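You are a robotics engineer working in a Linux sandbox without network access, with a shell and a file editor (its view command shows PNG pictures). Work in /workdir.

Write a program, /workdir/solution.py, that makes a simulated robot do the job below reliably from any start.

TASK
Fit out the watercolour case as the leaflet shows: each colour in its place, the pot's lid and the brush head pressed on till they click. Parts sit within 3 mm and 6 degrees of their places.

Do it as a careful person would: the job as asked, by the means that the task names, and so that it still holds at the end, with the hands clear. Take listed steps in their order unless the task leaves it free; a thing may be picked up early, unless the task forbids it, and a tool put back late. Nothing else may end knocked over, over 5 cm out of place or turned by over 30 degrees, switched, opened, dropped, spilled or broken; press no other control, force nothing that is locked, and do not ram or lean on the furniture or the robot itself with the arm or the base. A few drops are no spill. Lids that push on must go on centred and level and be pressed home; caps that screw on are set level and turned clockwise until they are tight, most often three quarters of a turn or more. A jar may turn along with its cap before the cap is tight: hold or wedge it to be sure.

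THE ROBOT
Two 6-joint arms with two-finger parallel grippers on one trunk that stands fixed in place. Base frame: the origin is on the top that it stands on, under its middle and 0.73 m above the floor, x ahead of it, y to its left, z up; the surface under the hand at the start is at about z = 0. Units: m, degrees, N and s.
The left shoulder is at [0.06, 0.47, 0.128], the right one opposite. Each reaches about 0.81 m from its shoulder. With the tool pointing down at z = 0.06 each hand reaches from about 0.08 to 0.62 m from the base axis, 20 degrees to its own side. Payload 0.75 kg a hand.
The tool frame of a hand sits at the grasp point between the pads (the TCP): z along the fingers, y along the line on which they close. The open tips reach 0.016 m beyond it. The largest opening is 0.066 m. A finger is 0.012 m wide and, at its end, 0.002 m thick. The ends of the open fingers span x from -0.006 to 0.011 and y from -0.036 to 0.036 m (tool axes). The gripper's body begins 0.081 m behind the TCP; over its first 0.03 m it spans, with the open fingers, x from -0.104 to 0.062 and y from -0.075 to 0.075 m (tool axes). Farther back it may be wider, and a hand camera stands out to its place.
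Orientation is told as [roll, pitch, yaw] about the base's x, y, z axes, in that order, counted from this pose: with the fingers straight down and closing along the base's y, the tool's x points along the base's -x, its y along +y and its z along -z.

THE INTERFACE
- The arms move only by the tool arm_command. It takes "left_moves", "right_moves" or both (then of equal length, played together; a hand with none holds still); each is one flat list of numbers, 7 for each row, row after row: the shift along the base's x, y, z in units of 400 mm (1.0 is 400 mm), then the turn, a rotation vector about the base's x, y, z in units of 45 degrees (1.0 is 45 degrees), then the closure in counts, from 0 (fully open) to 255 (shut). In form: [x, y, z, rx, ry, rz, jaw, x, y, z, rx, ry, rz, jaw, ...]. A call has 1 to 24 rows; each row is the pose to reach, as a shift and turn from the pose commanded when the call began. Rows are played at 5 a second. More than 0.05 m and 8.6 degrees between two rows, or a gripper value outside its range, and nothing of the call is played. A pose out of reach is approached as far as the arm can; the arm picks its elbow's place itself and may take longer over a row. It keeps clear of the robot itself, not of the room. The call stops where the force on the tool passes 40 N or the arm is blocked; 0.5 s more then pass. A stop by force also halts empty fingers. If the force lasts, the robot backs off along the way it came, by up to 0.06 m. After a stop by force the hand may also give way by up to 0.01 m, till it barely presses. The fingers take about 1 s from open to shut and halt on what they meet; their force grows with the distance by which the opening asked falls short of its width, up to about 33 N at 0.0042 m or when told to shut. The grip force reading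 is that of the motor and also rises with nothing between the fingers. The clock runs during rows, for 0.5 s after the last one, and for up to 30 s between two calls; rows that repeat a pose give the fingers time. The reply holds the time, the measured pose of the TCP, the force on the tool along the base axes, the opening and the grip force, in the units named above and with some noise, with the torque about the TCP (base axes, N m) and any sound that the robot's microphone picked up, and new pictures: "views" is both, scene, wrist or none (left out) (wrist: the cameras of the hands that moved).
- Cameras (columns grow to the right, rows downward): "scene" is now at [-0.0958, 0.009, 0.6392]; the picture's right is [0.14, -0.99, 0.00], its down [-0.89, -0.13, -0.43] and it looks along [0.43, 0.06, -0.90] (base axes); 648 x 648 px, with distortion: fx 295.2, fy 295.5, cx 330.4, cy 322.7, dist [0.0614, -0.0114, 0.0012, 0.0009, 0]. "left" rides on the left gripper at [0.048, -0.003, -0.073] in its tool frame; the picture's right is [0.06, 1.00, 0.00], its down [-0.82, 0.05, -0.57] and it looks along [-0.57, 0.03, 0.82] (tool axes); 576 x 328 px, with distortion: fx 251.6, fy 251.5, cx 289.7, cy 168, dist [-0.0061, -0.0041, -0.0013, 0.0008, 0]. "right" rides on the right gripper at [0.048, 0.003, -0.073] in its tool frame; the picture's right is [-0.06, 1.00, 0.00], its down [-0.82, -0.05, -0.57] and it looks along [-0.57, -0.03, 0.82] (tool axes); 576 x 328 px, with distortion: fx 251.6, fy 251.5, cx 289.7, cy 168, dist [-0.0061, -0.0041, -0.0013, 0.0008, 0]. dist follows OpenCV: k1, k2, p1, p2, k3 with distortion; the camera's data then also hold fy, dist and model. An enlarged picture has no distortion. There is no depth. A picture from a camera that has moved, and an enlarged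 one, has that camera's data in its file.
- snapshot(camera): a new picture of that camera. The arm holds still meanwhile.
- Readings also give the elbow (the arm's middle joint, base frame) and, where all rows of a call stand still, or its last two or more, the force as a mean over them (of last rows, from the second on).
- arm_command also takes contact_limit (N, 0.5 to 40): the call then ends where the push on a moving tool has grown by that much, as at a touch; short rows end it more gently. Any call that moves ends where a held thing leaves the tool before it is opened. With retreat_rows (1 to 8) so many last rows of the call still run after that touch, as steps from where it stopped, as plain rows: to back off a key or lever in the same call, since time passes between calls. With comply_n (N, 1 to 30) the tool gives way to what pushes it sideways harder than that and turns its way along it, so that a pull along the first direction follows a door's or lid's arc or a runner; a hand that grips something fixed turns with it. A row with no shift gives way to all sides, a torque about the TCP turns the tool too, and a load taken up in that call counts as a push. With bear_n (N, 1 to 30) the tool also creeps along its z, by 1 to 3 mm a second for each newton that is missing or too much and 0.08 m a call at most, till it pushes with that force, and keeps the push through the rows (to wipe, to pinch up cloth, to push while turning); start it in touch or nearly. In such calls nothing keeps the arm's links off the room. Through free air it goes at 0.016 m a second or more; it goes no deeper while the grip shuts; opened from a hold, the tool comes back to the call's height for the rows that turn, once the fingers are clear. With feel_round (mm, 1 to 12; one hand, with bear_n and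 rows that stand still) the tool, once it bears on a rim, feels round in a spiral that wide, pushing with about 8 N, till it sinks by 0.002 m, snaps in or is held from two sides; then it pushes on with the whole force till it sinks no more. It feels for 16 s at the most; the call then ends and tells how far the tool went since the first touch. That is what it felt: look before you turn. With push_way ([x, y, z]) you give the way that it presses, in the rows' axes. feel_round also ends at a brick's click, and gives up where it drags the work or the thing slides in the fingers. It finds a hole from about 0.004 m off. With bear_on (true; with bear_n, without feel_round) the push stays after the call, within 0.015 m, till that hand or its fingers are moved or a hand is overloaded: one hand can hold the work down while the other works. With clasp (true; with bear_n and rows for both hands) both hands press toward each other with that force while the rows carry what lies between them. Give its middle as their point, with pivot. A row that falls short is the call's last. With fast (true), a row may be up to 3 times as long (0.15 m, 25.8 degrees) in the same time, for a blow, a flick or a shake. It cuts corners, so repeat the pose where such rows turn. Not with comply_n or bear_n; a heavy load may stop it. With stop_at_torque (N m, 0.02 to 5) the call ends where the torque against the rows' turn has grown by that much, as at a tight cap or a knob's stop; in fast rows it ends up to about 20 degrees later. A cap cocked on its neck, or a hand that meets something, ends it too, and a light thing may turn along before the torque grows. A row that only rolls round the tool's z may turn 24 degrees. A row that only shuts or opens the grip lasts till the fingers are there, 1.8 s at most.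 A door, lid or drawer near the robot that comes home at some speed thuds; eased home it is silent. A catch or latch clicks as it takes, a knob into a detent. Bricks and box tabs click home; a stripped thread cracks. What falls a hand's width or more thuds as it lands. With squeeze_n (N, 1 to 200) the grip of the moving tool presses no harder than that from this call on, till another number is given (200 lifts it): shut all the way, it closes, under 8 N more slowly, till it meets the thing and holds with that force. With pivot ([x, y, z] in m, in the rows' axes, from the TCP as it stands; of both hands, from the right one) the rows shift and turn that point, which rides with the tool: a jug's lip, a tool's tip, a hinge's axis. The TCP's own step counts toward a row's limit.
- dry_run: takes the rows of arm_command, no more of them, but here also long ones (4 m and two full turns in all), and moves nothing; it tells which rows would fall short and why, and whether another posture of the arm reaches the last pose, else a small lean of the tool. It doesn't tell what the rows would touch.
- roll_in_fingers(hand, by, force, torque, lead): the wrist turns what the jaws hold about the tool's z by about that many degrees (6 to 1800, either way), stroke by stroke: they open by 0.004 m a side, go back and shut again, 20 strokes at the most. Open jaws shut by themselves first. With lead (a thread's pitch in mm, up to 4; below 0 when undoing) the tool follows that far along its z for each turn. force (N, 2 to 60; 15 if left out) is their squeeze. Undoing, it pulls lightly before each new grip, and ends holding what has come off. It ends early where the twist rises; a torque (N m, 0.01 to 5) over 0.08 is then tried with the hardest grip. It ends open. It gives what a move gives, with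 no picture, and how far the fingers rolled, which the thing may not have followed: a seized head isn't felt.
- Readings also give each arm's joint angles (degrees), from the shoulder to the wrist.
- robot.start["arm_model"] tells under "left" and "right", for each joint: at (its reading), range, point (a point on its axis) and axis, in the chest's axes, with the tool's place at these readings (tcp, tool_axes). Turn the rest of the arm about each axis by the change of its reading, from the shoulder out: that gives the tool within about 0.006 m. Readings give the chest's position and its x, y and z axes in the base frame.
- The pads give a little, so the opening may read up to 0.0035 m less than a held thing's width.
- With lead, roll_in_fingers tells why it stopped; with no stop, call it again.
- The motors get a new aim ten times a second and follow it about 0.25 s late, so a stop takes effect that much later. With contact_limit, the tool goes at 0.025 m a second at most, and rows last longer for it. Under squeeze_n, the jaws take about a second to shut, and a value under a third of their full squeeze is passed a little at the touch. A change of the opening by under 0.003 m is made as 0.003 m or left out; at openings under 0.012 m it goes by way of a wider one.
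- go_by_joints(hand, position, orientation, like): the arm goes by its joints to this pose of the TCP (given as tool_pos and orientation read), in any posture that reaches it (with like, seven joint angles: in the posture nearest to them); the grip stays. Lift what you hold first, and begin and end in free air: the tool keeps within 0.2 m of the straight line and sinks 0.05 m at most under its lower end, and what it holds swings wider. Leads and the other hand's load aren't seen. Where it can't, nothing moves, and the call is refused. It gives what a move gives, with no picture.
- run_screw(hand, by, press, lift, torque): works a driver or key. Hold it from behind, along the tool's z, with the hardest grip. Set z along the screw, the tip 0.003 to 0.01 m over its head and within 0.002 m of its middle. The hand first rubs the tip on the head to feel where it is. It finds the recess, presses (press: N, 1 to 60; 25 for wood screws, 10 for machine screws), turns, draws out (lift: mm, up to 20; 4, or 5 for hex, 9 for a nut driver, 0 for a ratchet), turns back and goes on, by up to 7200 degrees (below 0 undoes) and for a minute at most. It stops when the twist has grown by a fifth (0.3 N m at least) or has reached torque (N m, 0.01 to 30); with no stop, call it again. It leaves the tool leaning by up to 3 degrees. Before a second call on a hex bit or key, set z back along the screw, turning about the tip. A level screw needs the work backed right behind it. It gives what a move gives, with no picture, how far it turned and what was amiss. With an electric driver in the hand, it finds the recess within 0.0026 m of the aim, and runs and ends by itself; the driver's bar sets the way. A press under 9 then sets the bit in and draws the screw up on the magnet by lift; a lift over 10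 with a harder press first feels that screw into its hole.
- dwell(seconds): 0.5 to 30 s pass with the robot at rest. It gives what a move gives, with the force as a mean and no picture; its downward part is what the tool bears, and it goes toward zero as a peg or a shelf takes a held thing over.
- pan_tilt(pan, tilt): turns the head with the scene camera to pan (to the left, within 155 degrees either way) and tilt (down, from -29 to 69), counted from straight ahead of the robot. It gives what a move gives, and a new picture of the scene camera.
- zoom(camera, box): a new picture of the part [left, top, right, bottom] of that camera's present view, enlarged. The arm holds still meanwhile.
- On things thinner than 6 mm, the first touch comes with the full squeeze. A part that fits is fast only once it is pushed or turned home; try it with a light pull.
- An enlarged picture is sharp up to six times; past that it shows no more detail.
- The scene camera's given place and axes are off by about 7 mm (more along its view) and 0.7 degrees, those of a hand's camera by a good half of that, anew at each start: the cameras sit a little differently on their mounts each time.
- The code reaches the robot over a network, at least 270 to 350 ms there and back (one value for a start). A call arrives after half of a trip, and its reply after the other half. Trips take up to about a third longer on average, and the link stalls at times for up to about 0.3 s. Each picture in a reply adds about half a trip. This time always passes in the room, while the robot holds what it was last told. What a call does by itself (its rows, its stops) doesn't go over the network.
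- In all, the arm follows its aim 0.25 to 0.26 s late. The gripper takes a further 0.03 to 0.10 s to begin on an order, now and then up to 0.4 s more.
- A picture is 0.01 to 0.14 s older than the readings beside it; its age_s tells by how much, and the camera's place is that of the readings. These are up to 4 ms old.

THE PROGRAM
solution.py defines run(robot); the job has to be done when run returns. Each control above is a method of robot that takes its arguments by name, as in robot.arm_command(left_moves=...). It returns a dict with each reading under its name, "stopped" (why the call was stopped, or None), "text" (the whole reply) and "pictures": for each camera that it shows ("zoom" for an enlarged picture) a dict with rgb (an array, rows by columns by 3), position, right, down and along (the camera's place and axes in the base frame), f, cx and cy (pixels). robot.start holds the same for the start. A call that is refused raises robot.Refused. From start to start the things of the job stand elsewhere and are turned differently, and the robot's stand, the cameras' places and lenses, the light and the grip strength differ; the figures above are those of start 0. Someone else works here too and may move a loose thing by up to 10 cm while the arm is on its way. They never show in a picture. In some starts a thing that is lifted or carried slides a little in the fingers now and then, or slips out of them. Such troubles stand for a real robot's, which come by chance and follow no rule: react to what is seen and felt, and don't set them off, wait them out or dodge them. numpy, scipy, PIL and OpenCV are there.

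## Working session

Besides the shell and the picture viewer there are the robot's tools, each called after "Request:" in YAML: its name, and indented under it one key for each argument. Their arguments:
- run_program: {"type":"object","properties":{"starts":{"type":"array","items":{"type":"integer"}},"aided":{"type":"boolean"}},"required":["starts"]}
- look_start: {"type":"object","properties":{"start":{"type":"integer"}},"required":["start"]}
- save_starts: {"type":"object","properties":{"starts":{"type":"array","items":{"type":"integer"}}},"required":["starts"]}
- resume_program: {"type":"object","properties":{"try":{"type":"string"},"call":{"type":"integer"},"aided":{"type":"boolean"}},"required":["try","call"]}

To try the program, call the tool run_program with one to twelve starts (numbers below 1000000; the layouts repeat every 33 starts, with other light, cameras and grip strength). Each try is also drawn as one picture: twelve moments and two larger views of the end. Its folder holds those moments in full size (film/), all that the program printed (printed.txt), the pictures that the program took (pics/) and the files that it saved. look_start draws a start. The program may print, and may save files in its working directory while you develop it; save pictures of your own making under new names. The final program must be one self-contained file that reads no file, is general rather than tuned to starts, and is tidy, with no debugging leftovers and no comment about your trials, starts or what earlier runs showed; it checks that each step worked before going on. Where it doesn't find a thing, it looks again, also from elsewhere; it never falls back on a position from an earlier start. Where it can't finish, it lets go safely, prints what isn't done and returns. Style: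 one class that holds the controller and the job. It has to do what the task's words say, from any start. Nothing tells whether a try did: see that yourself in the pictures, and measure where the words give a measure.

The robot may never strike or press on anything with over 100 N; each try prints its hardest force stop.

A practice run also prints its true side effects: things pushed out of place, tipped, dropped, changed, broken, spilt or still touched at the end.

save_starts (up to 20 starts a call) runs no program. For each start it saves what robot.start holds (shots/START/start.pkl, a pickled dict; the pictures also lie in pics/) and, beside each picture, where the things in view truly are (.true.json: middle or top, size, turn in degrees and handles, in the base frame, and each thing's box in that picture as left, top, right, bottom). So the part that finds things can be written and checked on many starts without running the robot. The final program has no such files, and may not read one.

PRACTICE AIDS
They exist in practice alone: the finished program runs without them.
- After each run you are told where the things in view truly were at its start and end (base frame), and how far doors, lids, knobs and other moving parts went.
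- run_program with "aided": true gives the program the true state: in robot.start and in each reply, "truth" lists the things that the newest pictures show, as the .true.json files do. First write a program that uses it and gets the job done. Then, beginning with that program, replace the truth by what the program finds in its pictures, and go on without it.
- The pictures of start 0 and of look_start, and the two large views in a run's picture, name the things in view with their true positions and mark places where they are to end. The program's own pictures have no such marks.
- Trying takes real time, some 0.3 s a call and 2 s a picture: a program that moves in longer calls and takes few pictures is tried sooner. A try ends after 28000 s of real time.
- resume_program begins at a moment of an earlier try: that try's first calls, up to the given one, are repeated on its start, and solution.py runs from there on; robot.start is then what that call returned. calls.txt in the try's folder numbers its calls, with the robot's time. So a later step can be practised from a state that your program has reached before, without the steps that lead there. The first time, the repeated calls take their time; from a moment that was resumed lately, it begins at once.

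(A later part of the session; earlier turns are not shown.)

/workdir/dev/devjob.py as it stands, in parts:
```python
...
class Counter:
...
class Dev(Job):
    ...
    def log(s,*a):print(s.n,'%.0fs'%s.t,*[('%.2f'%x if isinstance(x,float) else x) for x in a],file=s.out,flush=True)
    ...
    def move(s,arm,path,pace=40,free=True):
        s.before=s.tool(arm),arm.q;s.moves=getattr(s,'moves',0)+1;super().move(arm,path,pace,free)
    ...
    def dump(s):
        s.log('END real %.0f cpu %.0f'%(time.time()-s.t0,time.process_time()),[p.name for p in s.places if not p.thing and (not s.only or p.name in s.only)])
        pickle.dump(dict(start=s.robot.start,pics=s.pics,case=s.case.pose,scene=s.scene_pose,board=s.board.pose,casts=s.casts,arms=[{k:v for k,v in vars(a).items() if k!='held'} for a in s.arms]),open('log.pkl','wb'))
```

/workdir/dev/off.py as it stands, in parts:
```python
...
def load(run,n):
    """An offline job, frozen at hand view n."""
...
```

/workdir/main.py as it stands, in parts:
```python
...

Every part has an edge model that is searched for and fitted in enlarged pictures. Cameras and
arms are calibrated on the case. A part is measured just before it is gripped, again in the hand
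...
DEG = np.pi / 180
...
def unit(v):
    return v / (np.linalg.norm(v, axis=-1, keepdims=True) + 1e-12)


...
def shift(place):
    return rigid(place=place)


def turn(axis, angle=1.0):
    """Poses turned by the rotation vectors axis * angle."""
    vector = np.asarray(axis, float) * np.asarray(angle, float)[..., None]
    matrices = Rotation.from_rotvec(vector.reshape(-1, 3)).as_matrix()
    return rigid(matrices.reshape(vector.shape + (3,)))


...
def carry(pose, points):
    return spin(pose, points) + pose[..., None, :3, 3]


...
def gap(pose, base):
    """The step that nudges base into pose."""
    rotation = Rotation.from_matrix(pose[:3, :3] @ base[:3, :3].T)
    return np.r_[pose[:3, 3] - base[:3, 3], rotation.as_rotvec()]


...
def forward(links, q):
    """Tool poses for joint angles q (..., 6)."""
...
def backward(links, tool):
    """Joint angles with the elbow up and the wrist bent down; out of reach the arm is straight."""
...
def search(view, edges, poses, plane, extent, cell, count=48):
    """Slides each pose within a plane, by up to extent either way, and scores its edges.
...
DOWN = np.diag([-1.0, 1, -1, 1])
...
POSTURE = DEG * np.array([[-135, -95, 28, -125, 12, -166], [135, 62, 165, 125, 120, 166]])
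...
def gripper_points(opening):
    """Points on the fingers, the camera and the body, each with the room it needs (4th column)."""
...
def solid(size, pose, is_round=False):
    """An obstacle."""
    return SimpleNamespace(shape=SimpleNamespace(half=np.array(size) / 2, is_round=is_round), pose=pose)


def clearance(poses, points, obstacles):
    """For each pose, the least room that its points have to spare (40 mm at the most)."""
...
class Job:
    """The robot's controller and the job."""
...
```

```bash
cd /workdir && cat dev/devjob.py dev/l.sh dev/s.py dev/ed.py dev/off.py; cat solution.py; ls; ls dev
```

```text
import pickle,copy,time,os
from main import *
import main
np.set_printoptions(precision=2,suppress=True,linewidth=200)
def short(p):return gap(p,np.eye(4))/np.repeat([1,DEG],3)
def dg(a,b):return gap(a,b)/np.repeat([1,DEG],3)
MODELS={m.name:m for m in(*PARTS,CASE,BOARD)}
def draw(v,things,others=(),sc=1):
    im=cv2.resize(np.ascontiguousarray(np.clip(v.rgb,0,255).astype(np.uint8)[...,::-1]),None,fx=sc,fy=sc,interpolation=cv2.INTER_CUBIC)
    for t in things:
        e=visible_edges(v,t,others);off,st=seek_edges(v,e,2);tol=0.6+0.12*pixels_per_mm(v,t.pose[:3,3])
        for p,w,o,s in zip(e.pixels,e.weights,off,st):
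            f=np.exp(-.5*(o/tol)**2)*np.sqrt(s*s/(s*s+9))
            cv2.circle(im,tuple(int(x) for x in np.round(((p+.5)*sc-.5)*16)),int(8+16*w),(0,int(255*f),int(255*(1-f))),-1,cv2.LINE_AA,4)
    return im
class Counter:
    def __init__(s,robot,n=0):s.r=robot;s.n=n;s.start=robot.start;s.Refused=robot.Refused;s.keys=set(robot.start);s.hook=None
    def __getattr__(s,name):
        f=getattr(s.r,name)
        def call(**k):
            s.n+=1;r=f(**k)
            if s.hook:s.hook(name,r)
            return r
        return call
class Pk(pickle.Pickler):
    def persistent_id(s,o):
        if isinstance(o,SimpleNamespace):
            if hasattr(o,'hull'):return o.name
            if hasattr(o,'smooth'):return 'view'
class Un(pickle.Unpickler):
    def persistent_load(s,i):return MODELS.get(i)
class Dev(Job):
    def save(s):
        Pk(open(f'dbg/state{s.robot.n}.pk','wb')).dump({k:v for k,v in vars(s).items() if k not in('robot','out','pics','reply','grasps','truth','troubles') and not callable(v)});s.log('state',s.robot.n)
    @classmethod
    def resume(cls,robot,run,n):
        import glob
        s=cls.__new__(cls);vars(s).update(Un(open(glob.glob(f'/workdir/runs/{run}*/dbg/state{n}.pk')[0],'rb')).load())
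        s.robot=Counter(robot,n);s.robot.hook=s.hook;s.out=open('log.txt','w');s.pics=[];s.t0=time.time();os.makedirs('dbg',exist_ok=True);s.grasps={m.name:grasps(m) for m in PARTS};s.prepare=lambda:None;s.nt=0;s.troubles=(RuntimeError,ValueError,robot.Refused);s.clicks=0
        s.places=[p for p in s.places]
        for p,f in zip(s.places,leaflet(s.case)):vars(p).update({k:v for k,v in vars(f).items() if k not in('thing','base')})
        return s
    def hook(s,name,r):
        if r.get('heard'):s.log('HEARD',r['heard'])
    def go(s,f=None):
        try:(f or s.run)()
        except Exception as e:
            import traceback;s.log('EXC',traceback.format_exc()[-700:] if not isinstance(e,KeyError) else e)
        finally:s.dump()
    def __init__(s,robot):
        s.t0=time.time();s.pics=[];s.tag='';s.out=open('log.txt','w');s.n=0;s.t=0;s.truth=robot.start.get('truth',[]);os.makedirs('dbg',exist_ok=True);robot=Counter(robot);robot.hook=s.hook;super().__init__(robot)
    def log(s,*a):print(s.n,'%.0fs'%s.t,*[('%.2f'%x if isinstance(x,float) else x) for x in a],file=s.out,flush=True)
    def read(s,arm,reply):
        super().read(arm,reply);s.t=reply.get('t',0);s.reply=reply
        if reply.get('stopped'):s.log('STOPPED',reply['stopped'])
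    def show(s,label,things,v=None,others=None):
        im=draw(v or s.view,things,s.things if others is None else others);cv2.putText(im,f'{s.n} {label}',(4,14),0,.5,(0,255,255));cv2.imwrite(f'dbg/{s.n:03d}_{label.split()[0]}.png',im)
    def hand_view(s,arm,points):
        v=s.view=super().hand_view(arm,points);s.n+=1
        s.keep(dict(n=s.n,casts=s.casts,drift=arm.drift,placed={p.name:[i for i,t in enumerate(s.things) if t is p.thing] for p in s.places if p.thing},camera=arm.name,rgb=v.rgb.astype(np.uint8),f=v.f,centre=v.centre,pose=v.pose,tag=s.tag,opening=arm.opening,tool=s.tool(arm),q=arm.q,free=np.packbits(v.free),held=arm.held and arm.held.shape.name,grasp=arm.grasp,things=[(t.shape.name,t.pose.copy()) for t in s.things]))
        return v
    def keep(s,d):pickle.dump(d,open(f'dbg/{s.n:03d}.pkl','wb'))
    def survey(s):
        super().survey();s.log('survey',[(t.shape.name,round(float(t.score),2)) for t in s.things if hasattr(t,'score') and t.score<.66],'missing',[m.name for m in PARTS if s.missing(m)])
    def inspect(s,point,distance,follow_up=True):
        if not s.sweep and not any(s.missing(p.shape) for p in s.places if p.name in s.only):return
        n=len(s.things);super().inspect(point,distance,follow_up);s.log('inspect',point,[(t.shape.name,round(float(t.score),2),t.pose[:3,3],t.pose[2,2].round(2)) for t in s.things[n:]]);s.show('inspect',s.things[n:])
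    def plan(s,thing,seat=None,variety=0):
        p=super().plan(thing,seat,variety)
        if p:s.log('== plan',s.tag,p.arm.name,'final' if p.final else 'stage',float(p.cost),'lean',(angle_between(np.array([(thing.pose@p.grasp)[:3,2],(p.goal@p.grasp)[:3,2]]),-Z)/DEG).round(),thing.pose[:3,3].round(),p.goal[:3,3].round())
        return p
    only=None;sweep=True
    def advance(s,place):
        if s.only and place.name not in s.only:return
        s.tag=place.name;s.save();return super().advance(place)
    def refind(s,arm,thing):
        b=thing.pose
        try:super().refind(arm,thing)
        finally:s.log('refind',float(thing.score),dg(thing.pose,b).round(1));s.show('refind %.2f'%thing.score,[thing])
    def take(s,thing,plan):
        try:super().take(thing,plan)
        finally:s.log('took',plan.arm.opening,float(plan.width))
    def measure_grasp(s,arm):
        b=inverse(arm.grasp)
        try:super().measure_grasp(arm)
        finally:s.log('  grasp',float(arm.held.match),dg(inverse(arm.grasp),b));s.show('grasp',[arm.held],others=())
    def register(s,arm,place):
        b=arm.drift;bp=place.base.thing.pose;super().register(arm,place);base=place.base.thing;T=s.tool(arm)
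        s.log('  reg',float(s.case.match),float(base.match),dg(T,inverse(arm.drift)@T),*(['base',dg(base.pose,bp)[[0,1,5]]] if base is not s.case else []))
        s.show('register',[s.case]+[base]*(base is not s.case)+[arm.held]*bool(arm.held))
    def lower(s,arm,goal,height):
        s.goal=goal;a=dg(s.tool(arm)@inverse(arm.grasp),goal);r=super().lower(arm,goal,height)
        s.log('  lower',float(height),a[[0,1,2,5]],'->',dg(s.tool(arm)@inverse(arm.grasp),goal),'f',arm.force.round());return r
    def play(s,arm,aims,**k):
        q0,a0=arm.q,arm.aim
        try:return super().play(arm,aims,**k)
        finally:
            if s.pressing:s.log('    p',dg(s.tool(arm)@inverse(arm.grasp),s.goal).round(1),arm.force.round())
            r=s.reply;s.pics.append(dict(arm=arm.name,q0=q0,a0=a0,aim=aims[-1],q=arm.q,bias=arm.bias,anchored=arm.anchored,f=r[arm.name+'_contact_force'],mf=r.get(arm.name+'_mean force'),m=r[arm.name+'_moment'],held=bool(arm.held),k=k,t=s.t,stopped=r['stopped'],rows=len(aims)))
    def move(s,arm,path,pace=40,free=True):
        s.before=s.tool(arm),arm.q;s.moves=getattr(s,'moves',0)+1;super().move(arm,path,pace,free)
    def plunge(s,arm,goal,place):
        depth=place.depth;s.goal=goal;s.moves=0;super().plunge(arm,goal,place);T,q=s.before;h=(T@inverse(arm.grasp)-goal)[2,3];r=s.has_entered(arm,goal,place);F=shift(-place.shape.half[2]*Z)
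        s.cross=s.tool(arm,s.swung(arm,q,depth-h))@inverse(arm.grasp)
        s.log('  plunge',r,s.moves,'h %.1f'%(h-depth),dg(s.cross@F,shift(depth*Z)@goal@F)[[0,1,3,4,5]].round(1),'->',dg(s.tool(arm)@inverse(arm.grasp)@F,goal@F)[:3].round(1),'f',arm.force.round());return r
    def rub(s,arm,goal,radius,centre):
        r=super().rub(arm,goal,radius,centre);s.goal=goal;F=shift(-arm.held.shape.half[2]*Z);s.log('  rub',radius,dg(s.tool(arm)@inverse(arm.grasp)@F,s.goal@F).round(1),'f',arm.force.round());return r
    def press(s,arm,goal,most):
        s.goal=goal;s.pressing=True
        try:r=super().press(arm,goal,most)
        finally:s.pressing=False
    pressing=False
    def let_go(s,arm):
        super().let_go(arm)
    def note(s,trouble):
        s.log('TROUBLE',trouble);s.nt=getattr(s,'nt',0)+1
        if isinstance(trouble,ValueError):
            import traceback;s.log(traceback.format_exc()[-600:])
        if s.nt>getattr(s,'limit',6):raise KeyError('too many troubles')
    def sits(s,view,thing,place):
        import main
        got={};fb=main.fit_best
        def spy(v,item,*a,**k):fb(v,item,*a,**k);got['pose']=item.pose
        main.fit_best=spy
        try:r=super().sits(view,thing,place)
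        finally:main.fit_best=fb
        t=SimpleNamespace(shape=thing.shape,pose=got['pose']);N=[*PAINTS,'white'];m=paint_misfits(view,t,[o for o in s.things if o is not thing]) if thing.shape is PAN else None
        s.log('CHECK' if view.shade else 'REVIEW',place.name,bool(r),float(thing.match),dg(nearest_twin(t.shape,t.pose,s.seat(place)),s.seat(place)).round(1),*([N[np.argsort(m)[0]],N[np.argsort(m)[1]],float(np.sort(m)[1])] if m is not None else []))
        if not view.shade:s.n+=1
        s.show('check',[t],view,[o for o in s.things if o is not thing]);return r
    def dump(s):
        s.log('END real %.0f cpu %.0f'%(time.time()-s.t0,time.process_time()),[p.name for p in s.places if not p.thing and (not s.only or p.name in s.only)])
        pickle.dump(dict(start=s.robot.start,pics=s.pics,case=s.case.pose,scene=s.scene_pose,board=s.board.pose,casts=s.casts,arms=[{k:v for k,v in vars(a).items() if k!='held'} for a in s.arms]),open('log.pkl','wb'))
#!/bin/bash
# l.sh RUN [grep pattern] [width]
grep -E "${2:-.}" /workdir/runs/$1*/log.txt -h | grep -v -E "KEYS|${4:-zzzz}" | sed 's/  */ /g; s/\[ /[/g; s/ \]/]/g; s/stopped in row [0-9]* //; s/; the commanded pose.*//; s/\. / /g; s/\.\]/]/g' | cut -c1-${3:-130} | head -${5:-90}
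import sys,glob,cv2,os
sys.path.insert(0,'/workdir/dev')
from plot import sheet
run=sorted(glob.glob('/workdir/runs/'+sys.argv[1]+'*'))[0];F=[]
for a in sys.argv[4:]:F+=sorted(glob.glob(f'{run}/dbg/*{a}*.png'))
sc=float(sys.argv[3]);print([os.path.basename(f) for f in F])
sheet([cv2.resize(cv2.imread(f),None,fx=sc,fy=sc,interpolation=cv2.INTER_AREA) for f in F],int(sys.argv[2]))
def sub(path,a,b,count=1):
    path='/workdir/'+path;s=open(path).read();assert a in s,(path,a);open(path,'w').write(s.replace(a,b) if count==0 else s.replace(a,b,count))
def between(path,a,b,new):
    path='/workdir/'+path;s=open(path).read();i=s.index(a);j=s.index(b,i) if b else len(s);open(path,'w').write(s[:i]+new+s[j:])
import sys,glob,os
os.environ['OMP_NUM_THREADS']=os.environ['OPENBLAS_NUM_THREADS']='1'
sys.path.insert(0,'/workdir');sys.path.insert(0,'/workdir/dev')
from devjob import *
from plot import sheet
def rundir(run):return sorted(glob.glob('/workdir/runs/'+run+'*'))[0]
def load(run,n):
    """An offline job, frozen at hand view n."""
    p=pickle.load(open(f'{rundir(run)}/dbg/{n:03d}.pkl','rb'))
    J=Job.__new__(Job);J.things=[SimpleNamespace(shape=MODELS[m],pose=q) for m,q in p['things']]
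    J.board,J.case=J.things[:2];J.places=leaflet(J.case);J.casts=p['casts'];J.grasps={m.name:grasps(m) for m in PARTS} if 0 else None
    for pl in J.places:
        if 'placed' in p:
            if p['placed'].get(pl.name):pl.thing=J.things[p['placed'][pl.name][0]]
        elif pl.base.thing:
            pl.thing=next((t for t in J.things if t.shape is pl.shape and np.linalg.norm((t.pose-J.seat(pl))[:3,3])<1.5),None)
    v=make_view(dict(rgb=p['rgb'],f=p['f'],cx=p['centre'][0],cy=p['centre'][1]),p['pose'])
    v.free=np.unpackbits(p['free'])[:v.free.size].reshape(v.free.shape).copy()
    v.shade=.45;J.doubts=[];J.p=p;J.view=v;J.look_at=lambda *a,**k:J.balance(v,p['camera']);J.tool=lambda arm,q=None:arm.drift@inverse(p.get('drift',np.eye(4)))@p['tool']
    J.arm=SimpleNamespace(name=p['camera'],opening=p['opening'],grasp=p['grasp'],drift=p.get('drift',np.eye(4)),held=None)
    if p['held']:
        c=[t for t in J.things if t.shape.name==p['held'] and all(t is not pl.thing for pl in J.places)]
        J.arm.held=min(c,key=lambda t:np.linalg.norm((t.pose-p['tool'])[:3,3]))
    return J
def nearest(J,name=None):
    T=J.p['tool'];c=[t for t in J.things[2:] if name in(None,t.shape.name)]
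    return min(c,key=lambda t:np.linalg.norm((inverse(T)@t.pose)[:3,3]*[1,1,.1]))
def numbers(run,kind):return sorted(int(os.path.basename(f)[:-len(kind)-5]) for f in glob.glob(f'{rundir(run)}/dbg/*_{kind}.png'))
import sys
sys.path.insert(0,'/workdir');sys.path.insert(0,'/workdir/dev')
from devjob import *
def run(robot):
    J=Dev(robot);J.limit=5
    J.go()
__pycache__
build.sh
dev
main.py
mont.py
pics
runs
shots
solution.py
src
start0
__pycache__
an1.py
an2.py
an3.py
an4.py
an5.py
an6.py
armfit.py
armfit2.py
ba.py
body.py
cal0.pkl
cal0.py
cal1.pkl
cal1.py
casefit.py
col1.py
col2.py
data.py
det1.py
det2.py
det3.py
det4.py
det5.py
devjob.py
ed.py
exp1.py
fing2.py
fing3.py
fingfit.py
geo.py
gr.py
gr2.py
kin.py
l.sh
o1.py
off.py
partfit.py
partfit2.py
plan1.py
plot.py
prof.py
reg.py
s.py
scene0.pkl
scenefit.py
shp.py
st.py
sv.py
t1.py
t2.py
t3.py
t4.py
t5.py
t6.py
t7.py
t8.py
vis.py
wb.py
wb2.py
```

```bash
cd /workdir && cat > solution.py <<'EOF'
import sys
sys.path.insert(0,'/workdir');sys.path.insert(0,'/workdir/dev')
from devjob import *
def run(robot):
    J=Job(robot);out=open('log.txt','w')
    arm=J.arms[0];start=forward(arm.links,arm.q);res=[]
    rng=np.random.default_rng(1)
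    def dry(pose):
        row=[*(gap(pose,start)/np.repeat([400,45*DEG],3)),0]
        r=robot.dry_run(left_moves=[float(x) for x in row]);return r
    first=True
    for k in range(420):
        while 1:
            rad=rng.uniform(110,260);az=rng.uniform(-100,40)*DEG
            p=arm.links.shoulder*[1,1,0]+[rad*np.cos(az),rad*np.sin(az),rng.uniform(20,70)]
            lean=rng.uniform(0,50)*DEG;d=rng.uniform(0,2*np.pi)
            pose=shift(p)@turn([np.cos(d),np.sin(d),0],lean)@turn(Z,rng.uniform(-np.pi,np.pi))@DOWN
            q=backward(arm.links,pose)
            if (q>POSTURE[0]).all() and (q<POSTURE[1]).all():break
        r=dry(pose)
        if k<25:print({k:v for k,v in r.items() if k!='pictures'},file=out,flush=True)
        res.append((pose,q,r['text']))
    pickle.dump((res,arm.links),open('dry.pkl','wb'))
EOF
grep -n "" runs/030_start11*/log.txt | grep -E "plan red|plan.*184" | head -3
```

```text
61:46 436s == plan red left final 5.04 lean [8. 7.] [191. 386.   7.] [424. 126.  47.]
181:110 1135s == plan red left final 4.78 lean [9. 8.] [191. 386.   8.] [424. 126.  47.]
187:111 1175s == plan red left final 5.05 lean [7. 8.] [192. 386.   7.] [423. 127.  47.]
```

Request:
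run_program:
  starts: [11]
  aided: true

```text
start 11: the program ran to its end; ended at 149 s after 420 calls; force stops 0; side effects: none; picture: runs/031_start11/film.png
truly, at the start (base frame, m): pan carrier middle [0.475, -0.183, 0.018], turned -90.0 degrees; pan carrier middle [0.405, -0.183, 0.018], turned -90.0 degrees; yellow paint pan middle [0.28, 0.478, 0.019], turned -115.0 degrees; orange paint pan middle [0.24, 0.418, 0.019], turned 42.0 degrees; red paint pan middle [0.184, 0.39, 0.007], turned 177.0 degrees; pink paint pan middle [0.433, 0.338, 0.019], turned 47.0 degrees; purple paint pan middle [0.16, 0.044, 0.007], turned 156.0 degrees; blue paint pan middle [0.281, 0.316, 0.019], turned 143.0 degrees; teal paint pan middle [0.165, 0.171, 0.007], turned 105.0 degrees; green paint pan middle [0.541, 0.457, 0.007], turned -129.0 degrees; beige paint pan middle [0.516, 0.292, 0.019], turned -36.0 degrees; brown paint pan middle [0.451, 0.27, 0.019], turned 43.0 degrees; grey paint pan middle [0.479, 0.513, 0.007], turned -45.0 degrees; black paint pan middle [0.231, 0.509, 0.007], turned -103.0 degrees; mixing dish middle [0.162, -0.134, 0.009], turned 179.0 degrees; blotting block middle [0.495, 0.013, 0.023], turned -169.0 degrees
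truly, at the end (base frame, m): pan carrier middle [0.475, -0.183, 0.018], turned -90.0 degrees; pan carrier middle [0.405, -0.183, 0.018], turned -90.0 degrees; yellow paint pan middle [0.28, 0.478, 0.019], turned -115.0 degrees; orange paint pan middle [0.24, 0.418, 0.019], turned 42.0 degrees; red paint pan middle [0.184, 0.39, 0.007], turned 177.0 degrees; pink paint pan middle [0.433, 0.338, 0.019], turned 47.0 degrees; purple paint pan middle [0.16, 0.044, 0.007], turned 156.0 degrees; blue paint pan middle [0.281, 0.316, 0.019], turned 143.0 degrees; teal paint pan middle [0.165, 0.171, 0.007], turned 105.0 degrees; green paint pan middle [0.541, 0.457, 0.007], turned -129.0 degrees; beige paint pan middle [0.516, 0.292, 0.019], turned -36.0 degrees; brown paint pan middle [0.451, 0.27, 0.019], turned 43.0 degrees; grey paint pan middle [0.479, 0.513, 0.007], turned -45.0 degrees; black paint pan middle [0.231, 0.509, 0.007], turned -103.0 degrees; mixing dish middle [0.162, -0.134, 0.009], turned 179.0 degrees; blotting block middle [0.495, 0.013, 0.023], turned -169.0 degrees
```

```bash
cd /workdir && cut -c1-420 runs/031_start11/log.txt | head -12; python3 -c "
import pickle,collections,re,sys
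sys.path.insert(0,'.')
res,l=pickle.load(open('runs/031_start11/dry.pkl','rb'))
c=collections.Counter(re.sub(r'[-\d.]+','#',t)[:260] for _,_,t in res)
for k,v in c.most_common(12):print(v,k)
"
```

```text
{'stopped': None, 'text': 'every row is in reach', 'every row is in reach': '', 'truth': [{'name': 'pan carrier', 'centre': [0.475, -0.183, 0.018], 'size': [0.166, 0.038, 0.012], 'yaw': -90.0, 'tilt': 0, 'foot_top_z': [0.012, 0.024]}, {'name': 'pan carrier', 'centre': [0.405, -0.183, 0.018], 'size': [0.166, 0.038, 0.012], 'yaw': -90.0, 'tilt': 0, 'foot_top_z': [0.012, 0.024]}, {'name': 'yellow paint pan', 'centre': [
{'stopped': None, 'text': 'every row is in reach', 'every row is in reach': '', 'truth': [{'name': 'pan carrier', 'centre': [0.475, -0.183, 0.018], 'size': [0.166, 0.038, 0.012], 'yaw': -90.0, 'tilt': 0, 'foot_top_z': [0.012, 0.024]}, {'name': 'pan carrier', 'centre': [0.405, -0.183, 0.018], 'size': [0.166, 0.038, 0.012], 'yaw': -90.0, 'tilt': 0, 'foot_top_z': [0.012, 0.024]}, {'name': 'yellow paint pan', 'centre': [
{'stopped': None, 'text': 'every row is in reach', 'every row is in reach': '', 'truth': [{'name': 'pan carrier', 'centre': [0.475, -0.183, 0.018], 'size': [0.166, 0.038, 0.012], 'yaw': -90.0, 'tilt': 0, 'foot_top_z': [0.012, 0.024]}, {'name': 'pan carrier', 'centre': [0.405, -0.183, 0.018], 'size': [0.166, 0.038, 0.012], 'yaw': -90.0, 'tilt': 0, 'foot_top_z': [0.012, 0.024]}, {'name': 'yellow paint pan', 'centre': [
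{'stopped': None, 'text': 'left hand would fall short: row 1 (row 1: joint 6 at its end (1 is at the shoulder); short by 0.055 m and 32.0 degrees; no clear posture reaches the last pose from here)', 'left hand would fall short': 'row 1 (row 1: joint 6 at its end (1 is at the shoulder); short by 0.055 m and 32.0 degrees; no clear posture reaches the last pose from here)', 'truth': [{'name': 'pan carrier', 'centre': [0
{'stopped': None, 'text': "left hand would fall short: row 1 (row 1: the arm would meet the robot's body; short by 0.05 m and 20.0 degrees; no clear posture reaches the last pose from here)", 'left hand would fall short': "row 1 (row 1: the arm would meet the robot's body; short by 0.05 m and 20.0 degrees; no clear posture reaches the last pose from here)", 'truth': [{'name': 'pan carrier', 'centre': [0.475, -0.183, 
{'stopped': None, 'text': 'every row is in reach', 'every row is in reach': '', 'truth': [{'name': 'pan carrier', 'centre': [0.475, -0.183, 0.018], 'size': [0.166, 0.038, 0.012], 'yaw': -90.0, 'tilt': 0, 'foot_top_z': [0.012, 0.024]}, {'name': 'pan carrier', 'centre': [0.405, -0.183, 0.018], 'size': [0.166, 0.038, 0.012], 'yaw': -90.0, 'tilt': 0, 'foot_top_z': [0.012, 0.024]}, {'name': 'yellow paint pan', 'centre': [
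{'stopped': None, 'text': "left hand would fall short: row 1 (row 1: the arm would meet the robot's body; short by 0.041 m and 13.0 degrees; no clear posture reaches the last pose from here)", 'left hand would fall short': "row 1 (row 1: the arm would meet the robot's body; short by 0.041 m and 13.0 degrees; no clear posture reaches the last pose from here)", 'truth': [{'name': 'pan carrier', 'centre': [0.475, -0.183
{'stopped': None, 'text': "left hand would fall short: row 1 (row 1: the arm would meet the robot's body; short by 0.021 m and 3.0 degrees; no clear posture reaches the last pose from here)", 'left hand would fall short': "row 1 (row 1: the arm would meet the robot's body; short by 0.021 m and 3.0 degrees; no clear posture reaches the last pose from here)", 'truth': [{'name': 'pan carrier', 'centre': [0.475, -0.183, 
{'stopped': None, 'text': 'every row is in reach', 'every row is in reach': '', 'truth': [{'name': 'pan carrier', 'centre': [0.475, -0.183, 0.018], 'size': [0.166, 0.038, 0.012], 'yaw': -90.0, 'tilt': 0, 'foot_top_z': [0.012, 0.024]}, {'name': 'pan carrier', 'centre': [0.405, -0.183, 0.018], 'size': [0.166, 0.038, 0.012], 'yaw': -90.0, 'tilt': 0, 'foot_top_z': [0.012, 0.024]}, {'name': 'yellow paint pan', 'centre': [
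{'stopped': None, 'text': 'every row is in reach', 'every row is in reach': '', 'truth': [{'name': 'pan carrier', 'centre': [0.475, -0.183, 0.018], 'size': [0.166, 0.038, 0.012], 'yaw': -90.0, 'tilt': 0, 'foot_top_z': [0.012, 0.024]}, {'name': 'pan carrier', 'centre': [0.405, -0.183, 0.018], 'size': [0.166, 0.038, 0.012], 'yaw': -90.0, 'tilt': 0, 'foot_top_z': [0.012, 0.024]}, {'name': 'yellow paint pan', 'centre': [
{'stopped': None, 'text': 'every row is in reach', 'every row is in reach': '', 'truth': [{'name': 'pan carrier', 'centre': [0.475, -0.183, 0.018], 'size': [0.166, 0.038, 0.012], 'yaw': -90.0, 'tilt': 0, 'foot_top_z': [0.012, 0.024]}, {'name': 'pan carrier', 'centre': [0.405, -0.183, 0.018], 'size': [0.166, 0.038, 0.012], 'yaw': -90.0, 'tilt': 0, 'foot_top_z': [0.012, 0.024]}, {'name': 'yellow paint pan', 'centre': [
{'stopped': None, 'text': 'every row is in reach', 'every row is in reach': '', 'truth': [{'name': 'pan carrier', 'centre': [0.475, -0.183, 0.018], 'size': [0.166, 0.038, 0.012], 'yaw': -90.0, 'tilt': 0, 'foot_top_z': [0.012, 0.024]}, {'name': 'pan carrier', 'centre': [0.405, -0.183, 0.018], 'size': [0.166, 0.038, 0.012], 'yaw': -90.0, 'tilt': 0, 'foot_top_z': [0.012, 0.024]}, {'name': 'yellow paint pan', 'centre': [
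257 every row is in reach
79 left hand would fall short: row # (row #: the arm would meet the robot's body; short by # m and # degrees; no clear posture reaches the last pose from here)
43 left hand would fall short: row # (row #: the arm would meet the robot's body; short by # m and # degrees; no clear posture reaches the last pose from here; it does with the tool turned by [#, #, #] degrees about the base axes)
26 left hand would fall short: row # (row #: joint # at its end (# is at the shoulder); short by # m and # degrees; another posture of the arm reaches the last pose)
7 left hand would fall short: row # (row #: joint # at its end (# is at the shoulder); short by # m and # degrees; no clear posture reaches the last pose from here; it does with the tool turned by [#, #, #] degrees about the base axes)
5 left hand would fall short: row # (row #: joint # at its end (# is at the shoulder); short by # m and # degrees; no clear posture reaches the last pose from here)
3 left hand would fall short: row # (row #: the arm would meet the robot's body; short by # m and # degrees; another posture of the arm reaches the last pose)
```

```bash
cd /workdir && cat > dev/dry1.py <<'EOF'
from off import *
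import re
res,L=pickle.load(open('/workdir/runs/031_start11/dry.pkl','rb'))
rows=[]
for pose,q,t in res:
    if 'joint' in t or 'another posture' in t:continue
    bad='meet' in t
    short=float(re.search(r'short by ([\d.]+) m',t).group(1))*1000 if bad else 0
    T=pose@TIPS
    rows.append((T,q,bad,short))
print(len(rows),sum(r[2] for r in rows))
base=L.shoulder*[1,1,0]
def auc(x,y):
    o=np.argsort(x);y=y[o];x=x[o];err=np.cumsum(~y)+(y.sum()-np.cumsum(y));i=err.argmin();return err[i],x[i],x[y].max(),x[~y].min()
y=np.array([r[2] for r in rows])
T=np.array([r[0] for r in rows]);Q=np.array([r[1] for r in rows])
print('elbow',auc(-Q[:,2]/DEG,y))
for name,pts in dict(tip=np.zeros((1,3)),body=gripper_points(66)[:,:3],**{f'ax{d}':np.array([[0,0,-d]]) for d in (20,50,80,110,140,170,200)}).items():
    w=carry(T,pts);d=np.linalg.norm((w-base)[...,:2],axis=2).min(1);print(name,auc(d,y))
obs=[solid((216,216,24),shift(base),True),solid((160,160,340),shift(base),True)]
room=clearance(T,gripper_points(66),obs);print('room',auc(room,y))
for r in sorted(zip(room,rows),key=lambda e:-e[0]):
    if r[1][2] and r[0]>-5:print(round(r[0]),r[1][3],(r[1][1]/DEG).round(),(r[1][0][:3,3]-base).round())
EOF
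cd dev && python3 dry1.py | head -70
```

```text
379 122
elbow (np.int64(71), np.float64(-154.6564896213594), np.float64(-132.4263934020583), np.float64(-164.95374002127338))
tip (np.int64(45), np.float64(149.88080488767181), np.float64(250.13884323062615), np.float64(111.90929046779618))
body (np.int64(58), np.float64(69.00309372420128), np.float64(116.11517480850334), np.float64(12.655766954383045))
ax20 (np.int64(41), np.float64(147.73560042753206), np.float64(238.94668376093875), np.float64(118.64406457484631))
ax50 (np.int64(39), np.float64(160.5562086697374), np.float64(222.23860813462082), np.float64(124.69447742709663))
ax80 (np.int64(46), np.float64(161.01429167246593), np.float64(205.64756140427124), np.float64(117.3554136450228))
ax110 (np.int64(52), np.float64(158.09250516149504), np.float64(216.61527487221073), np.float64(110.11080163889318))
ax140 (np.int64(62), np.float64(155.05100317114787), np.float64(239.1329578665804), np.float64(102.98057718867445))
ax170 (np.int64(70), np.float64(153.2111128726863), np.float64(261.67311660264716), np.float64(95.99023405249618))
ax200 (np.int64(78), np.float64(153.65557971182926), np.float64(284.2304039886163), np.float64(89.17267464633454))
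room (np.int64(59), np.float64(-20.995335179645828), np.float64(33.30742262267192), np.float64(-54.338594162816804))
33 7.0 [-26.  -2. 137.  -7.  78. -57.] [116. -88.  40.]
33 57.0 [ 23.  12. 132.   3.  85. 106.] [118.  65.  23.]
20 21.0 [-111.   -2.  139.   16.   83. -109.] [   7. -130.   49.]
17 63.0 [ 25.   3. 140.   2.  75.  74.] [107.  63.  16.]
16 43.0 [ 41.  -8. 145. -18.  72. -60.] [138.  33.  34.]
14 41.0 [  -3.   -3.  141.   12.   80. -118.] [119.  33.  40.]
14 8.0 [ -5.   7. 140. -22.  77. -13.] [115. -91.  25.]
13 4.0 [ -14.    1.  138.   16.   82. -152.] [136.  24.  41.]
13 8.0 [ -31.  -16.  152.   18.   50. -100.] [170. -48.   8.]
11 13.0 [-11.  -6. 141.   1.  74.  54.] [134. -21.  33.]
10 87.0 [  18.   -8.  147.   12.   64. -102.] [116.  76.  11.]
10 43.0 [-11.  -1. 144. -12.  72. 128.] [110. -62.  12.]
9 52.0 [-67.  -4. 144. -18.  82.  -1.] [ -25. -113.   50.]
7 53.0 [  6. -10. 147.   4.  66. -91.] [123.  24.  16.]
4 53.0 [-56.   9. 141.  13.  77.  41.] [ 99. -55.  14.]
3 59.0 [-10.   1. 143.  14.  81.   2.] [100.  35.  38.]
3 37.0 [-34.  -5. 143.  -1.  80. 144.] [ 87. -60.  39.]
2 28.0 [-19.  -6. 143. -10.  72. 130.] [112. -74.  24.]
1 33.0 [-29.   0. 146. -21.  75. -82.] [  47. -117.   27.]
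0 94.0 [ 68.  -8. 149. -20.  75.  40.] [98. 57. 36.]
-3 57.0 [-16.   7. 140.   3.  80.  49.] [ 98. -13.  23.]
-3 54.0 [ 25.  -4. 143.  -7.  72. 132.] [126.  34.  20.]
-3 52.0 [-75.  -5. 149.  17.  66. -99.] [ 80. -90.   7.]
-5 49.0 [ 52.  -2. 150. -31.  71. 144.] [140.  14.  20.]
-5 22.0 [-21. -27. 156. -11.  49. -72.] [138. -90.  21.]
```

```bash
cd /workdir && cat > solution.py <<'EOF'
import sys
sys.path.insert(0,'/workdir');sys.path.insert(0,'/workdir/dev')
from devjob import *
def run(robot):
    J=Job(robot);out=open('log.txt','w')
    arm=J.arms[0];start=forward(arm.links,arm.q);res=[]
    rng=np.random.default_rng(int(1e6*abs(arm.q[0]))%1000)
    for k in range(900):
        while 1:
            if k%3:
                rad=rng.uniform(100,220);az=rng.uniform(-90,40)*DEG
                p=arm.links.shoulder*[1,1,0]+[rad*np.cos(az),rad*np.sin(az),rng.uniform(18,90)]
            else:p=np.array([rng.uniform(70,230),rng.uniform(-120,200),rng.uniform(18,90)])
            lean=rng.uniform(0,55)*DEG;d=rng.uniform(0,2*np.pi)
            pose=shift(p)@turn([np.cos(d),np.sin(d),0],lean)@turn(Z,rng.uniform(-np.pi,np.pi))@DOWN
            q=backward(arm.links,pose)
            if (q>POSTURE[0]).all() and (q<POSTURE[1]).all() and p[0]>70:break
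        out_=unit((p-arm.links.shoulder)*[1,1,0]) if k%3 else X
        q1=backward(arm.links,shift(out_*110+60*Z)@pose)
        path=np.vstack([np.linspace(arm.q,q1,12)[1:],np.linspace(q1,q,4)[1:]])
        rows=[[*(gap(P,start)/np.repeat([400,45*DEG],3)),0] for P in forward(arm.links,path)]
        try:r=robot.dry_run(left_moves=[float(x) for x in np.ravel(rows)])
        except robot.Refused as e:print(e,file=out);continue
        res.append((pose,q,r['text']))
    pickle.dump((res,arm.links),open('dry.pkl','wb'))
    P=shift(arm.links.shoulder*[1,1,0]+[100,0,110])@DOWN
    arm.aim=arm.q
    for P in (P,shift(-70*Z)@P):
        q=backward(arm.links,P);r={}
        rd=J.read
        J.read=lambda a,reply:(r.update(reply),rd(a,reply))
        J.move(arm,q,free=False);J.read=rd
        print({k:v for k,v in r.items() if k not in('pictures','truth')},(arm.q-q)/DEG,file=out,flush=True)
EOF
```

```text
(no output)
```

Request:
run_program:
  starts: [11,0]
  aided: true

```text
start 11: the program ran to its end; ended at 325 s after 902 calls; force stops 0; side effects: none; picture: runs/032_start11/film.png
truly, at the start (base frame, m): pan carrier middle [0.475, -0.183, 0.018], turned -90.0 degrees; pan carrier middle [0.405, -0.183, 0.018], turned -90.0 degrees; yellow paint pan middle [0.28, 0.478, 0.019], turned -115.0 degrees; orange paint pan middle [0.24, 0.418, 0.019], turned 42.0 degrees; red paint pan middle [0.184, 0.39, 0.007], turned 177.0 degrees; pink paint pan middle [0.433, 0.338, 0.019], turned 47.0 degrees; purple paint pan middle [0.16, 0.044, 0.007], turned 156.0 degrees; blue paint pan middle [0.281, 0.316, 0.019], turned 143.0 degrees; teal paint pan middle [0.165, 0.171, 0.007], turned 105.0 degrees; green paint pan middle [0.541, 0.457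, 0.007], turned -129.0 degrees; beige paint pan middle [0.516, 0.292, 0.019], turned -36.0 degrees; brown paint pan middle [0.451, 0.27, 0.019], turned 43.0 degrees; grey paint pan middle [0.479, 0.513, 0.007], turned -45.0 degrees; black paint pan middle [0.231, 0.509, 0.007], turned -103.0 degrees; mixing dish middle [0.162, -0.134, 0.009], turned 179.0 degrees; blotting block middle [0.495, 0.013, 0.023], turned -169.0 degrees
truly, at the end (base frame, m): pan carrier middle [0.475, -0.183, 0.018], turned -90.0 degrees; pan carrier middle [0.405, -0.183, 0.018], turned -90.0 degrees; yellow paint pan middle [0.28, 0.478, 0.019], turned -115.0 degrees; orange paint pan middle [0.24, 0.418, 0.019], turned 42.0 degrees; red paint pan middle [0.184, 0.39, 0.007], turned 177.0 degrees; pink paint pan middle [0.433, 0.338, 0.019], turned 47.0 degrees; purple paint pan middle [0.16, 0.044, 0.007], turned 156.0 degrees; blue paint pan middle [0.281, 0.316, 0.019], turned 143.0 degrees; teal paint pan middle [0.165, 0.171, 0.007], turned 105.0 degrees; green paint pan middle [0.541, 0.457, 0.007], turned -129.0 degrees; beige paint pan middle [0.516, 0.292, 0.019], turned -36.0 degrees; brown paint pan middle [0.451, 0.27, 0.019], turned 43.0 degrees; grey paint pan middle [0.479, 0.513, 0.007], turned -45.0 degrees; black paint pan middle [0.231, 0.509, 0.007], turned -103.0 degrees; mixing dish middle [0.162, -0.134, 0.009], turned 179.0 degrees; blotting block middle [0.495, 0.013, 0.023], turned -169.0 degrees

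start 0: the program ran to its end; ended at 320 s after 902 calls; force stops 0; side effects: none; picture: runs/032_start0/film.png
truly, at the start (base frame, m): pan carrier middle [0.512, -0.074, 0.018], turned -91.0 degrees; pan carrier middle [0.185, -0.22, 0.013], turned -91.0 degrees; yellow paint pan middle [0.213, 0.203, 0.019], turned 167.0 degrees; orange paint pan middle [0.177, 0.283, 0.007], turned 138.0 degrees; red paint pan middle [0.3, 0.349, 0.019], turned -46.0 degrees; pink paint pan middle [0.394, 0.52, 0.007], turned -74.0 degrees; purple paint pan middle [0.209, 0.091, 0.019], turned 162.0 degrees; blue paint pan middle [0.259, 0.456, 0.019], turned -21.0 degrees; teal paint pan middle [0.226, 0.272, 0.019], turned 163.0 degrees; green paint pan middle [0.545, 0.379, 0.007], turned 55.0 degrees; beige paint pan middle [0.32, 0.455, 0.019], turned 7.0 degrees; brown paint pan middle [0.464, 0.502, 0.014], turned -58.0 degrees; grey paint pan middle [0.539, 0.423, 0.01], turned 154.0 degrees; black paint pan middle [0.388, 0.455, 0.019], turned 28.0 degrees; mixing dish middle [0.372, -0.171, 0.021], turned 10.0 degrees; blotting block middle [0.28, -0.168, 0.023], turned 167.0 degrees
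truly, at the end (base frame, m): pan carrier middle [0.512, -0.074, 0.018], turned -91.0 degrees; pan carrier middle [0.185, -0.22, 0.013], turned -91.0 degrees; yellow paint pan middle [0.213, 0.203, 0.019], turned 167.0 degrees; orange paint pan middle [0.177, 0.283, 0.007], turned 138.0 degrees; red paint pan middle [0.3, 0.349, 0.019], turned -46.0 degrees; pink paint pan middle [0.394, 0.52, 0.007], turned -74.0 degrees; purple paint pan middle [0.209, 0.091, 0.019], turned 162.0 degrees; blue paint pan middle [0.259, 0.456, 0.019], turned -21.0 degrees; teal paint pan middle [0.226, 0.272, 0.019], turned 163.0 degrees; green paint pan middle [0.545, 0.379, 0.007], turned 55.0 degrees; beige paint pan middle [0.32, 0.455, 0.019], turned 7.0 degrees; brown paint pan middle [0.464, 0.502, 0.014], turned -58.0 degrees; grey paint pan middle [0.539, 0.423, 0.01], turned 154.0 degrees; black paint pan middle [0.388, 0.455, 0.019], turned 28.0 degrees; mixing dish middle [0.372, -0.171, 0.021], turned 10.0 degrees; blotting block middle [0.28, -0.168, 0.023], turned 167.0 degrees
```

```bash
cd /workdir && cut -c1-900 runs/032_start11/log.txt | tail -2; cat > dev/dry1.py <<'EOF'
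from off import *
import re
from scipy.optimize import minimize
rows=[]
for run in('032_start11','032_start0'):
  res,L=pickle.load(open(f'/workdir/runs/{run}/dry.pkl','rb'))
  for k,(pose,q,t) in enumerate(res):
    if 'joint' in t or 'another posture' in t:continue
    bad='meet' in t
    if bad and int(re.search(r'row (\d+):',t).group(1))<12:continue
    rows.append((pose@TIPS,q,bad,np.hypot(*pose[:2,3])<310 and pose[1,3]<205))
base=L.shoulder*[1,1,0]
def auc(x,y):
    o=np.argsort(x);y=y[o];x=x[o];err=np.cumsum(~y)+(y.sum()-np.cumsum(y));i=err.argmin();return int(err[i]),x[i].round(),x[y].max().round(),x[~y].min().round()
for mid in (0,1):
    R=[r for r in rows if r[3]==mid];y=np.array([r[2] for r in R]);T=np.array([r[0] for r in R]);Q=np.array([r[1] for r in R]);print(len(R),y.sum())
    if not y.sum():continue
    b=base*(1-mid)
    for name,pts in dict(body=gripper_points(66)[:,:3],**{f'ax{d}':np.array([[0,0,-d]]) for d in (0,20,50,80,110,140)}).items():
        w=carry(T,pts);d=np.linalg.norm((w-b)[...,:2],axis=2).min(1);print(name,auc(d,y))
    pickle.dump((T,Q,y,b),open(f'/tmp/dry{mid}.pk','wb'))
EOF
cd dev && python3 dry1.py | head -70
```

```text
{'stopped': None, 'text': "t: 323.3\nleft_tool_pos: [0.16, 0.4713, 0.1166]\nleft_orientation: [-0.6, -1.0, 0.0]\nleft_contact_force: [3.0, 0.4, 2.5]\nleft_moment: [-0.01, 0.04, -0.02]\nleft_width: 0.0659\nleft_grip_force: 0.0\nleft_joint angles: [-1.9, -52.1, 0.0, 150.3, 0.6, 80.9, -2.0]\nleft_elbow: [-0.1399, 0.4631, 0.3589]\nright_tool_pos: [0.395, -0.4696, 0.2022]\nright_orientation: [0.0, 1.2, -0.2]\nright_contact_force: [-0.3, 0.3, -0.1]\nright_moment: [-0.02, -0.05, 0.03]\nright_width: 0.0659\nright_grip_force: 0.1\nright_joint angles: [0.1, -3.6, 0.0, 99.2, 0.0, 85.7, 0.3]\nright_elbow: [0.1011, -0.4703, 0.4311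]\nleft joints allow a turn about the tool's z of: [50.0, -70.0]\nchest position: [0.0, -0.0001, 0.128]\nchest axes: [[1.0, 0.0, 0.0], [0.0, 1.0, 0.0], [0.0, 0.0, 1.0]]\nhead pan, tilt: [10.4, 51.5]", 't': 323.3, 'left_tool_pos': [0.16, 0.4713, 0.1166], 'left_orientation': [
{'stopped': None, 'text': "t: 324.6\nleft_tool_pos: [0.1627, 0.4716, 0.1051]\nleft_orientation: [-0.9, -1.6, 0.0]\nleft_contact_force: [-0.6, -2.9, 3.2]\nleft_moment: [0.03, 0.04, 0.06]\nleft_width: 0.0659\nleft_grip_force: 0.1\nleft_joint angles: [-2.8, -51.4, 0.0, 152.3, 1.0, 77.6, -3.0]\nleft_elbow: [-0.1369, 0.46, 0.362]\nleft hand out of reach, approached as far as the arm can: row 2 (row 2: the arm would meet the robot's body; short by 0.008 m and 0.0 degrees)\nright_tool_pos: [0.395, -0.4697, 0.2022]\nright_orientation: [0.0, 1.2, -0.2]\nright_contact_force: [0.1, -0.5, 1.5]\nright_moment: [0.02, -0.01, 0.01]\nright_width: 0.0659\nright_grip_force: 0.1\nright_joint angles: [0.1, -3.6, 0.0, 99.2, 0.0, 85.7, 0.3]\nright_elbow: [0.1011, -0.4703, 0.4311]\nleft joints allow a turn about the tool's z of: [40.0, -10.0]\nchest position: [0.0, -0.0001, 0.128]\nchest axes: [[1.0, 0.0, 0.0],
1096 445
body (223, np.float64(71.0), np.float64(112.0), np.float64(8.0))
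ax0 (183, np.float64(152.0), np.float64(231.0), np.float64(93.0))
ax20 (166, np.float64(146.0), np.float64(220.0), np.float64(100.0))
ax50 (149, np.float64(158.0), np.float64(205.0), np.float64(106.0))
ax80 (160, np.float64(160.0), np.float64(192.0), np.float64(112.0))
ax110 (194, np.float64(166.0), np.float64(211.0), np.float64(113.0))
ax140 (235, np.float64(162.0), np.float64(233.0), np.float64(108.0))
469 15
body (13, np.float64(2.0), np.float64(27.0), np.float64(3.0))
ax0 (16, np.float64(77.0), np.float64(169.0), np.float64(77.0))
ax20 (14, np.float64(79.0), np.float64(154.0), np.float64(77.0))
ax50 (13, np.float64(68.0), np.float64(132.0), np.float64(76.0))
ax80 (11, np.float64(72.0), np.float64(111.0), np.float64(69.0))
ax110 (10, np.float64(64.0), np.float64(106.0), np.float64(62.0))
ax140 (10, np.float64(59.0), np.float64(113.0), np.float64(54.0))
```

```bash
cd /workdir/dev && cat > dry2.py <<'EOF'
from off import *
from scipy.optimize import minimize
T,Q,y,b=pickle.load(open('/tmp/dry0.pk','rb'))
def seg(p,a,c):
    t=np.clip(((p-a)*(c-a)).sum(-1)/((c-a)**2).sum(-1),0,1);return np.linalg.norm(p-a-t[...,None]*(c-a),axis=-1)
def score(x,kind):
    d0,d1,xo,z0,z1,R,bx,hx,hy=x
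    pts=np.column_stack([np.full(9,xo),np.zeros(9),-np.linspace(d0,d1,9)])
    w=carry(T,pts)-b-[bx,0,0]
    if kind=='cap':return seg(w,np.array([0,0,z0]),np.array([0,0,z1+1e-3])).min(1)-R
    if kind=='box':return np.linalg.norm((np.abs(w-[0,0,(z0+z1)/2])-[hx,hy,abs(z1-z0)/2]).clip(0),axis=2).min(1)-R
    if kind=='cyl':return np.hypot((np.hypot(w[...,0],w[...,1])-hx).clip(0),(w[...,2]-z1).clip(0)).min(1)-R
rng=np.random.default_rng(0)
for kind in('cap','box','cyl'):
    best=None
    for k in range(6):
        x0=np.array([20,120,0,0,60,150 if kind=='cap' else 70,0,80,80.])+rng.normal(0,15,9)
        r=minimize(lambda x:np.logaddexp(0,score(x,kind)*np.where(y,1,-1)/3).mean(),x0,method='Powell',options=dict(maxfev=3000))
        if best is None or r.fun<best.fun:best=r
    s=score(best.x,kind);print(kind,best.fun,best.x.round(),((s<0)!=y).sum(),s[y].max(),s[~y].min())
EOF
python3 dry2.py
```

```text
cap 0.2993538866054575 [ 72. 128. -10. -16.  19. 176.   7.  80.  90.] 111 25.80035085873729 -43.961873485382114
box 0.2994576645567233 [128.  71. -10. -49.  20. 174.   2.   7.   2.] 111 25.61018374044795 -43.902632643272625
cyl 0.2954838217222708 [ 70. 176.  -9. -15.  60.  94.   7.  72.  80.] 115 25.262302022304937 -39.017483241930165
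```

```bash
cd /workdir/dev && cat > dry2.py <<'EOF'
from off import *
from scipy.optimize import minimize
T,Q,y,b=pickle.load(open('/tmp/dry0.pk','rb'))
L=pickle.load(open('/workdir/runs/032_start0/dry.pkl','rb'))[1]
def seg(p,a,c):
    t=np.clip(((p-a)*(c-a)).sum(-1)/((c-a)**2).sum(-1),0,1);return np.linalg.norm(p-a-t[...,None]*(c-a),axis=-1)
def score(x,K):
    x=x.reshape(K,9)
    out=[]
    for px,py,pz,r,bx,by,bz,sy,sx in x:
        w=carry(T,np.array([[px,py,pz],[px,-py,pz]]))-b
        out.append(np.linalg.norm((np.abs(w-[bx,0,bz])-[abs(sx),abs(sy),abs(by)]).clip(0),axis=2).min(1)-r)
    return np.array(out)
rng=np.random.default_rng(0)
for K in(1,2,3):
    best=None
    for k in range(8):
        x0=np.tile([0,30,-90,120,0,20,20,10,10.],K)+rng.normal(0,25,9*K)
        f=lambda x:np.logaddexp(0,-np.log(np.exp(-score(x,K)/2).sum(0)+1e-300)*2*np.where(y,1,-1)/3).mean()
        r=minimize(f,x0,method='L-BFGS-B',options=dict(maxfun=6000,eps=1e-3))
        if best is None or r.fun<best.fun:best=r
    s=score(best.x,K).min(0);print(K,round(best.fun,3),((s<0)!=y).sum(),s[y].max(),s[~y].min());print(best.x.reshape(K,9).round())
EOF
timeout 500 python3 dry2.py
```

```text
1 0.223 86 34.59048822086412 -26.475421896885862
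[[ -7.  28. -63. 127.   2.  11.  28.  19.  26.]]
2 0.112 49 9.01460390425558 -19.706432538848702
[[  -3.   36.  -39.  107.   -1.    0.   39.   19.   33.]
 [ -17.   10. -159.  165.  -30.   -1.   29.  -43.  -60.]]
3 0.102 43 9.317058896575162 -21.412093836056236
[[  44.   65.  -79.   79.  -11.   27.   28.   -3.  -37.]
 [  -4.   38.  -32.   95.   -1.  -38.    3.  -26.  -37.]
 [ -24.   24. -145.   63.  -16.   70.   27.   90.  101.]]
```

```bash
cd /workdir/dev && cat > dry3.py <<'EOF'
from off import *
from scipy.optimize import minimize
T,Q,y,b=pickle.load(open('/tmp/dry0.pk','rb'))
def score(x):
    z,py,d1,r1,px,d2,r2=x
    w=carry(T,np.array([[0,py,-d1],[0,-py,-d1],[px,0,-d2]]))-b-[0,0,z]
    return (np.linalg.norm(w,axis=2)-[r1,r1,r2]).min(1)
r=minimize(lambda x:np.logaddexp(0,score(x)*np.where(y,1,-1)/3).mean(),[35,36,39,135,-17,159,195],method='Nelder-Mead',options=dict(maxfev=4000))
s=score(r.x);print(r.fun,r.x.round(),((s<0)!=y).sum(),s[y].max(),s[~y].min())
for lo in range(-20,25,5):
    k=(s>lo)&(s<=lo+5);print(lo,k.sum(),y[k].mean().round(2))
EOF
python3 dry3.py; cd ..; python3 - <<'EOF'
import glob,json,numpy as np
for f in sorted(glob.glob('shots/*/pics/*scene*.true.json')):
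    d=json.load(open(f));d=d if isinstance(d,list) else d.get('things',d)
    r=[(round(1000*np.hypot(t['centre'][0]-.06,abs(t['centre'][1])-.47)),t['name']) for t in d if 'centre' in t]
    print(f.split('/')[1],sorted(r)[:2])
EOF
```

```text
0.1428038270411881 [ 20.  40.  33. 139. -13. 150. 203.] 71 13.152081808329228 -21.62199280426603
-20 52 1.0
-15 48 0.96
-10 58 0.84
-5 52 0.6
0 65 0.42
5 45 0.2
10 58 0.03
15 64 0.0
20 48 0.0
0 [(199, 'blue paint pan'), (221, 'orange paint pan')]
1 [(177, 'teal paint pan'), (187, 'pink paint pan')]
10 [(134, 'black paint pan'), (187, 'red paint pan')]
11 [(148, 'red paint pan'), (175, 'black paint pan')]
2 [(177, 'pink paint pan'), (187, 'teal paint pan')]
3 [(162, 'teal paint pan'), (168, 'green paint pan')]
4 [(242, 'pink paint pan'), (260, 'blue paint pan')]
5 [(131, 'orange paint pan'), (207, 'beige paint pan')]
6 [(198, 'teal paint pan'), (204, 'green paint pan')]
7 [(168, 'red paint pan'), (207, 'green paint pan')]
8 [(157, 'beige paint pan'), (180, 'teal paint pan')]
9 [(161, 'purple paint pan'), (168, 'blue paint pan')]
```

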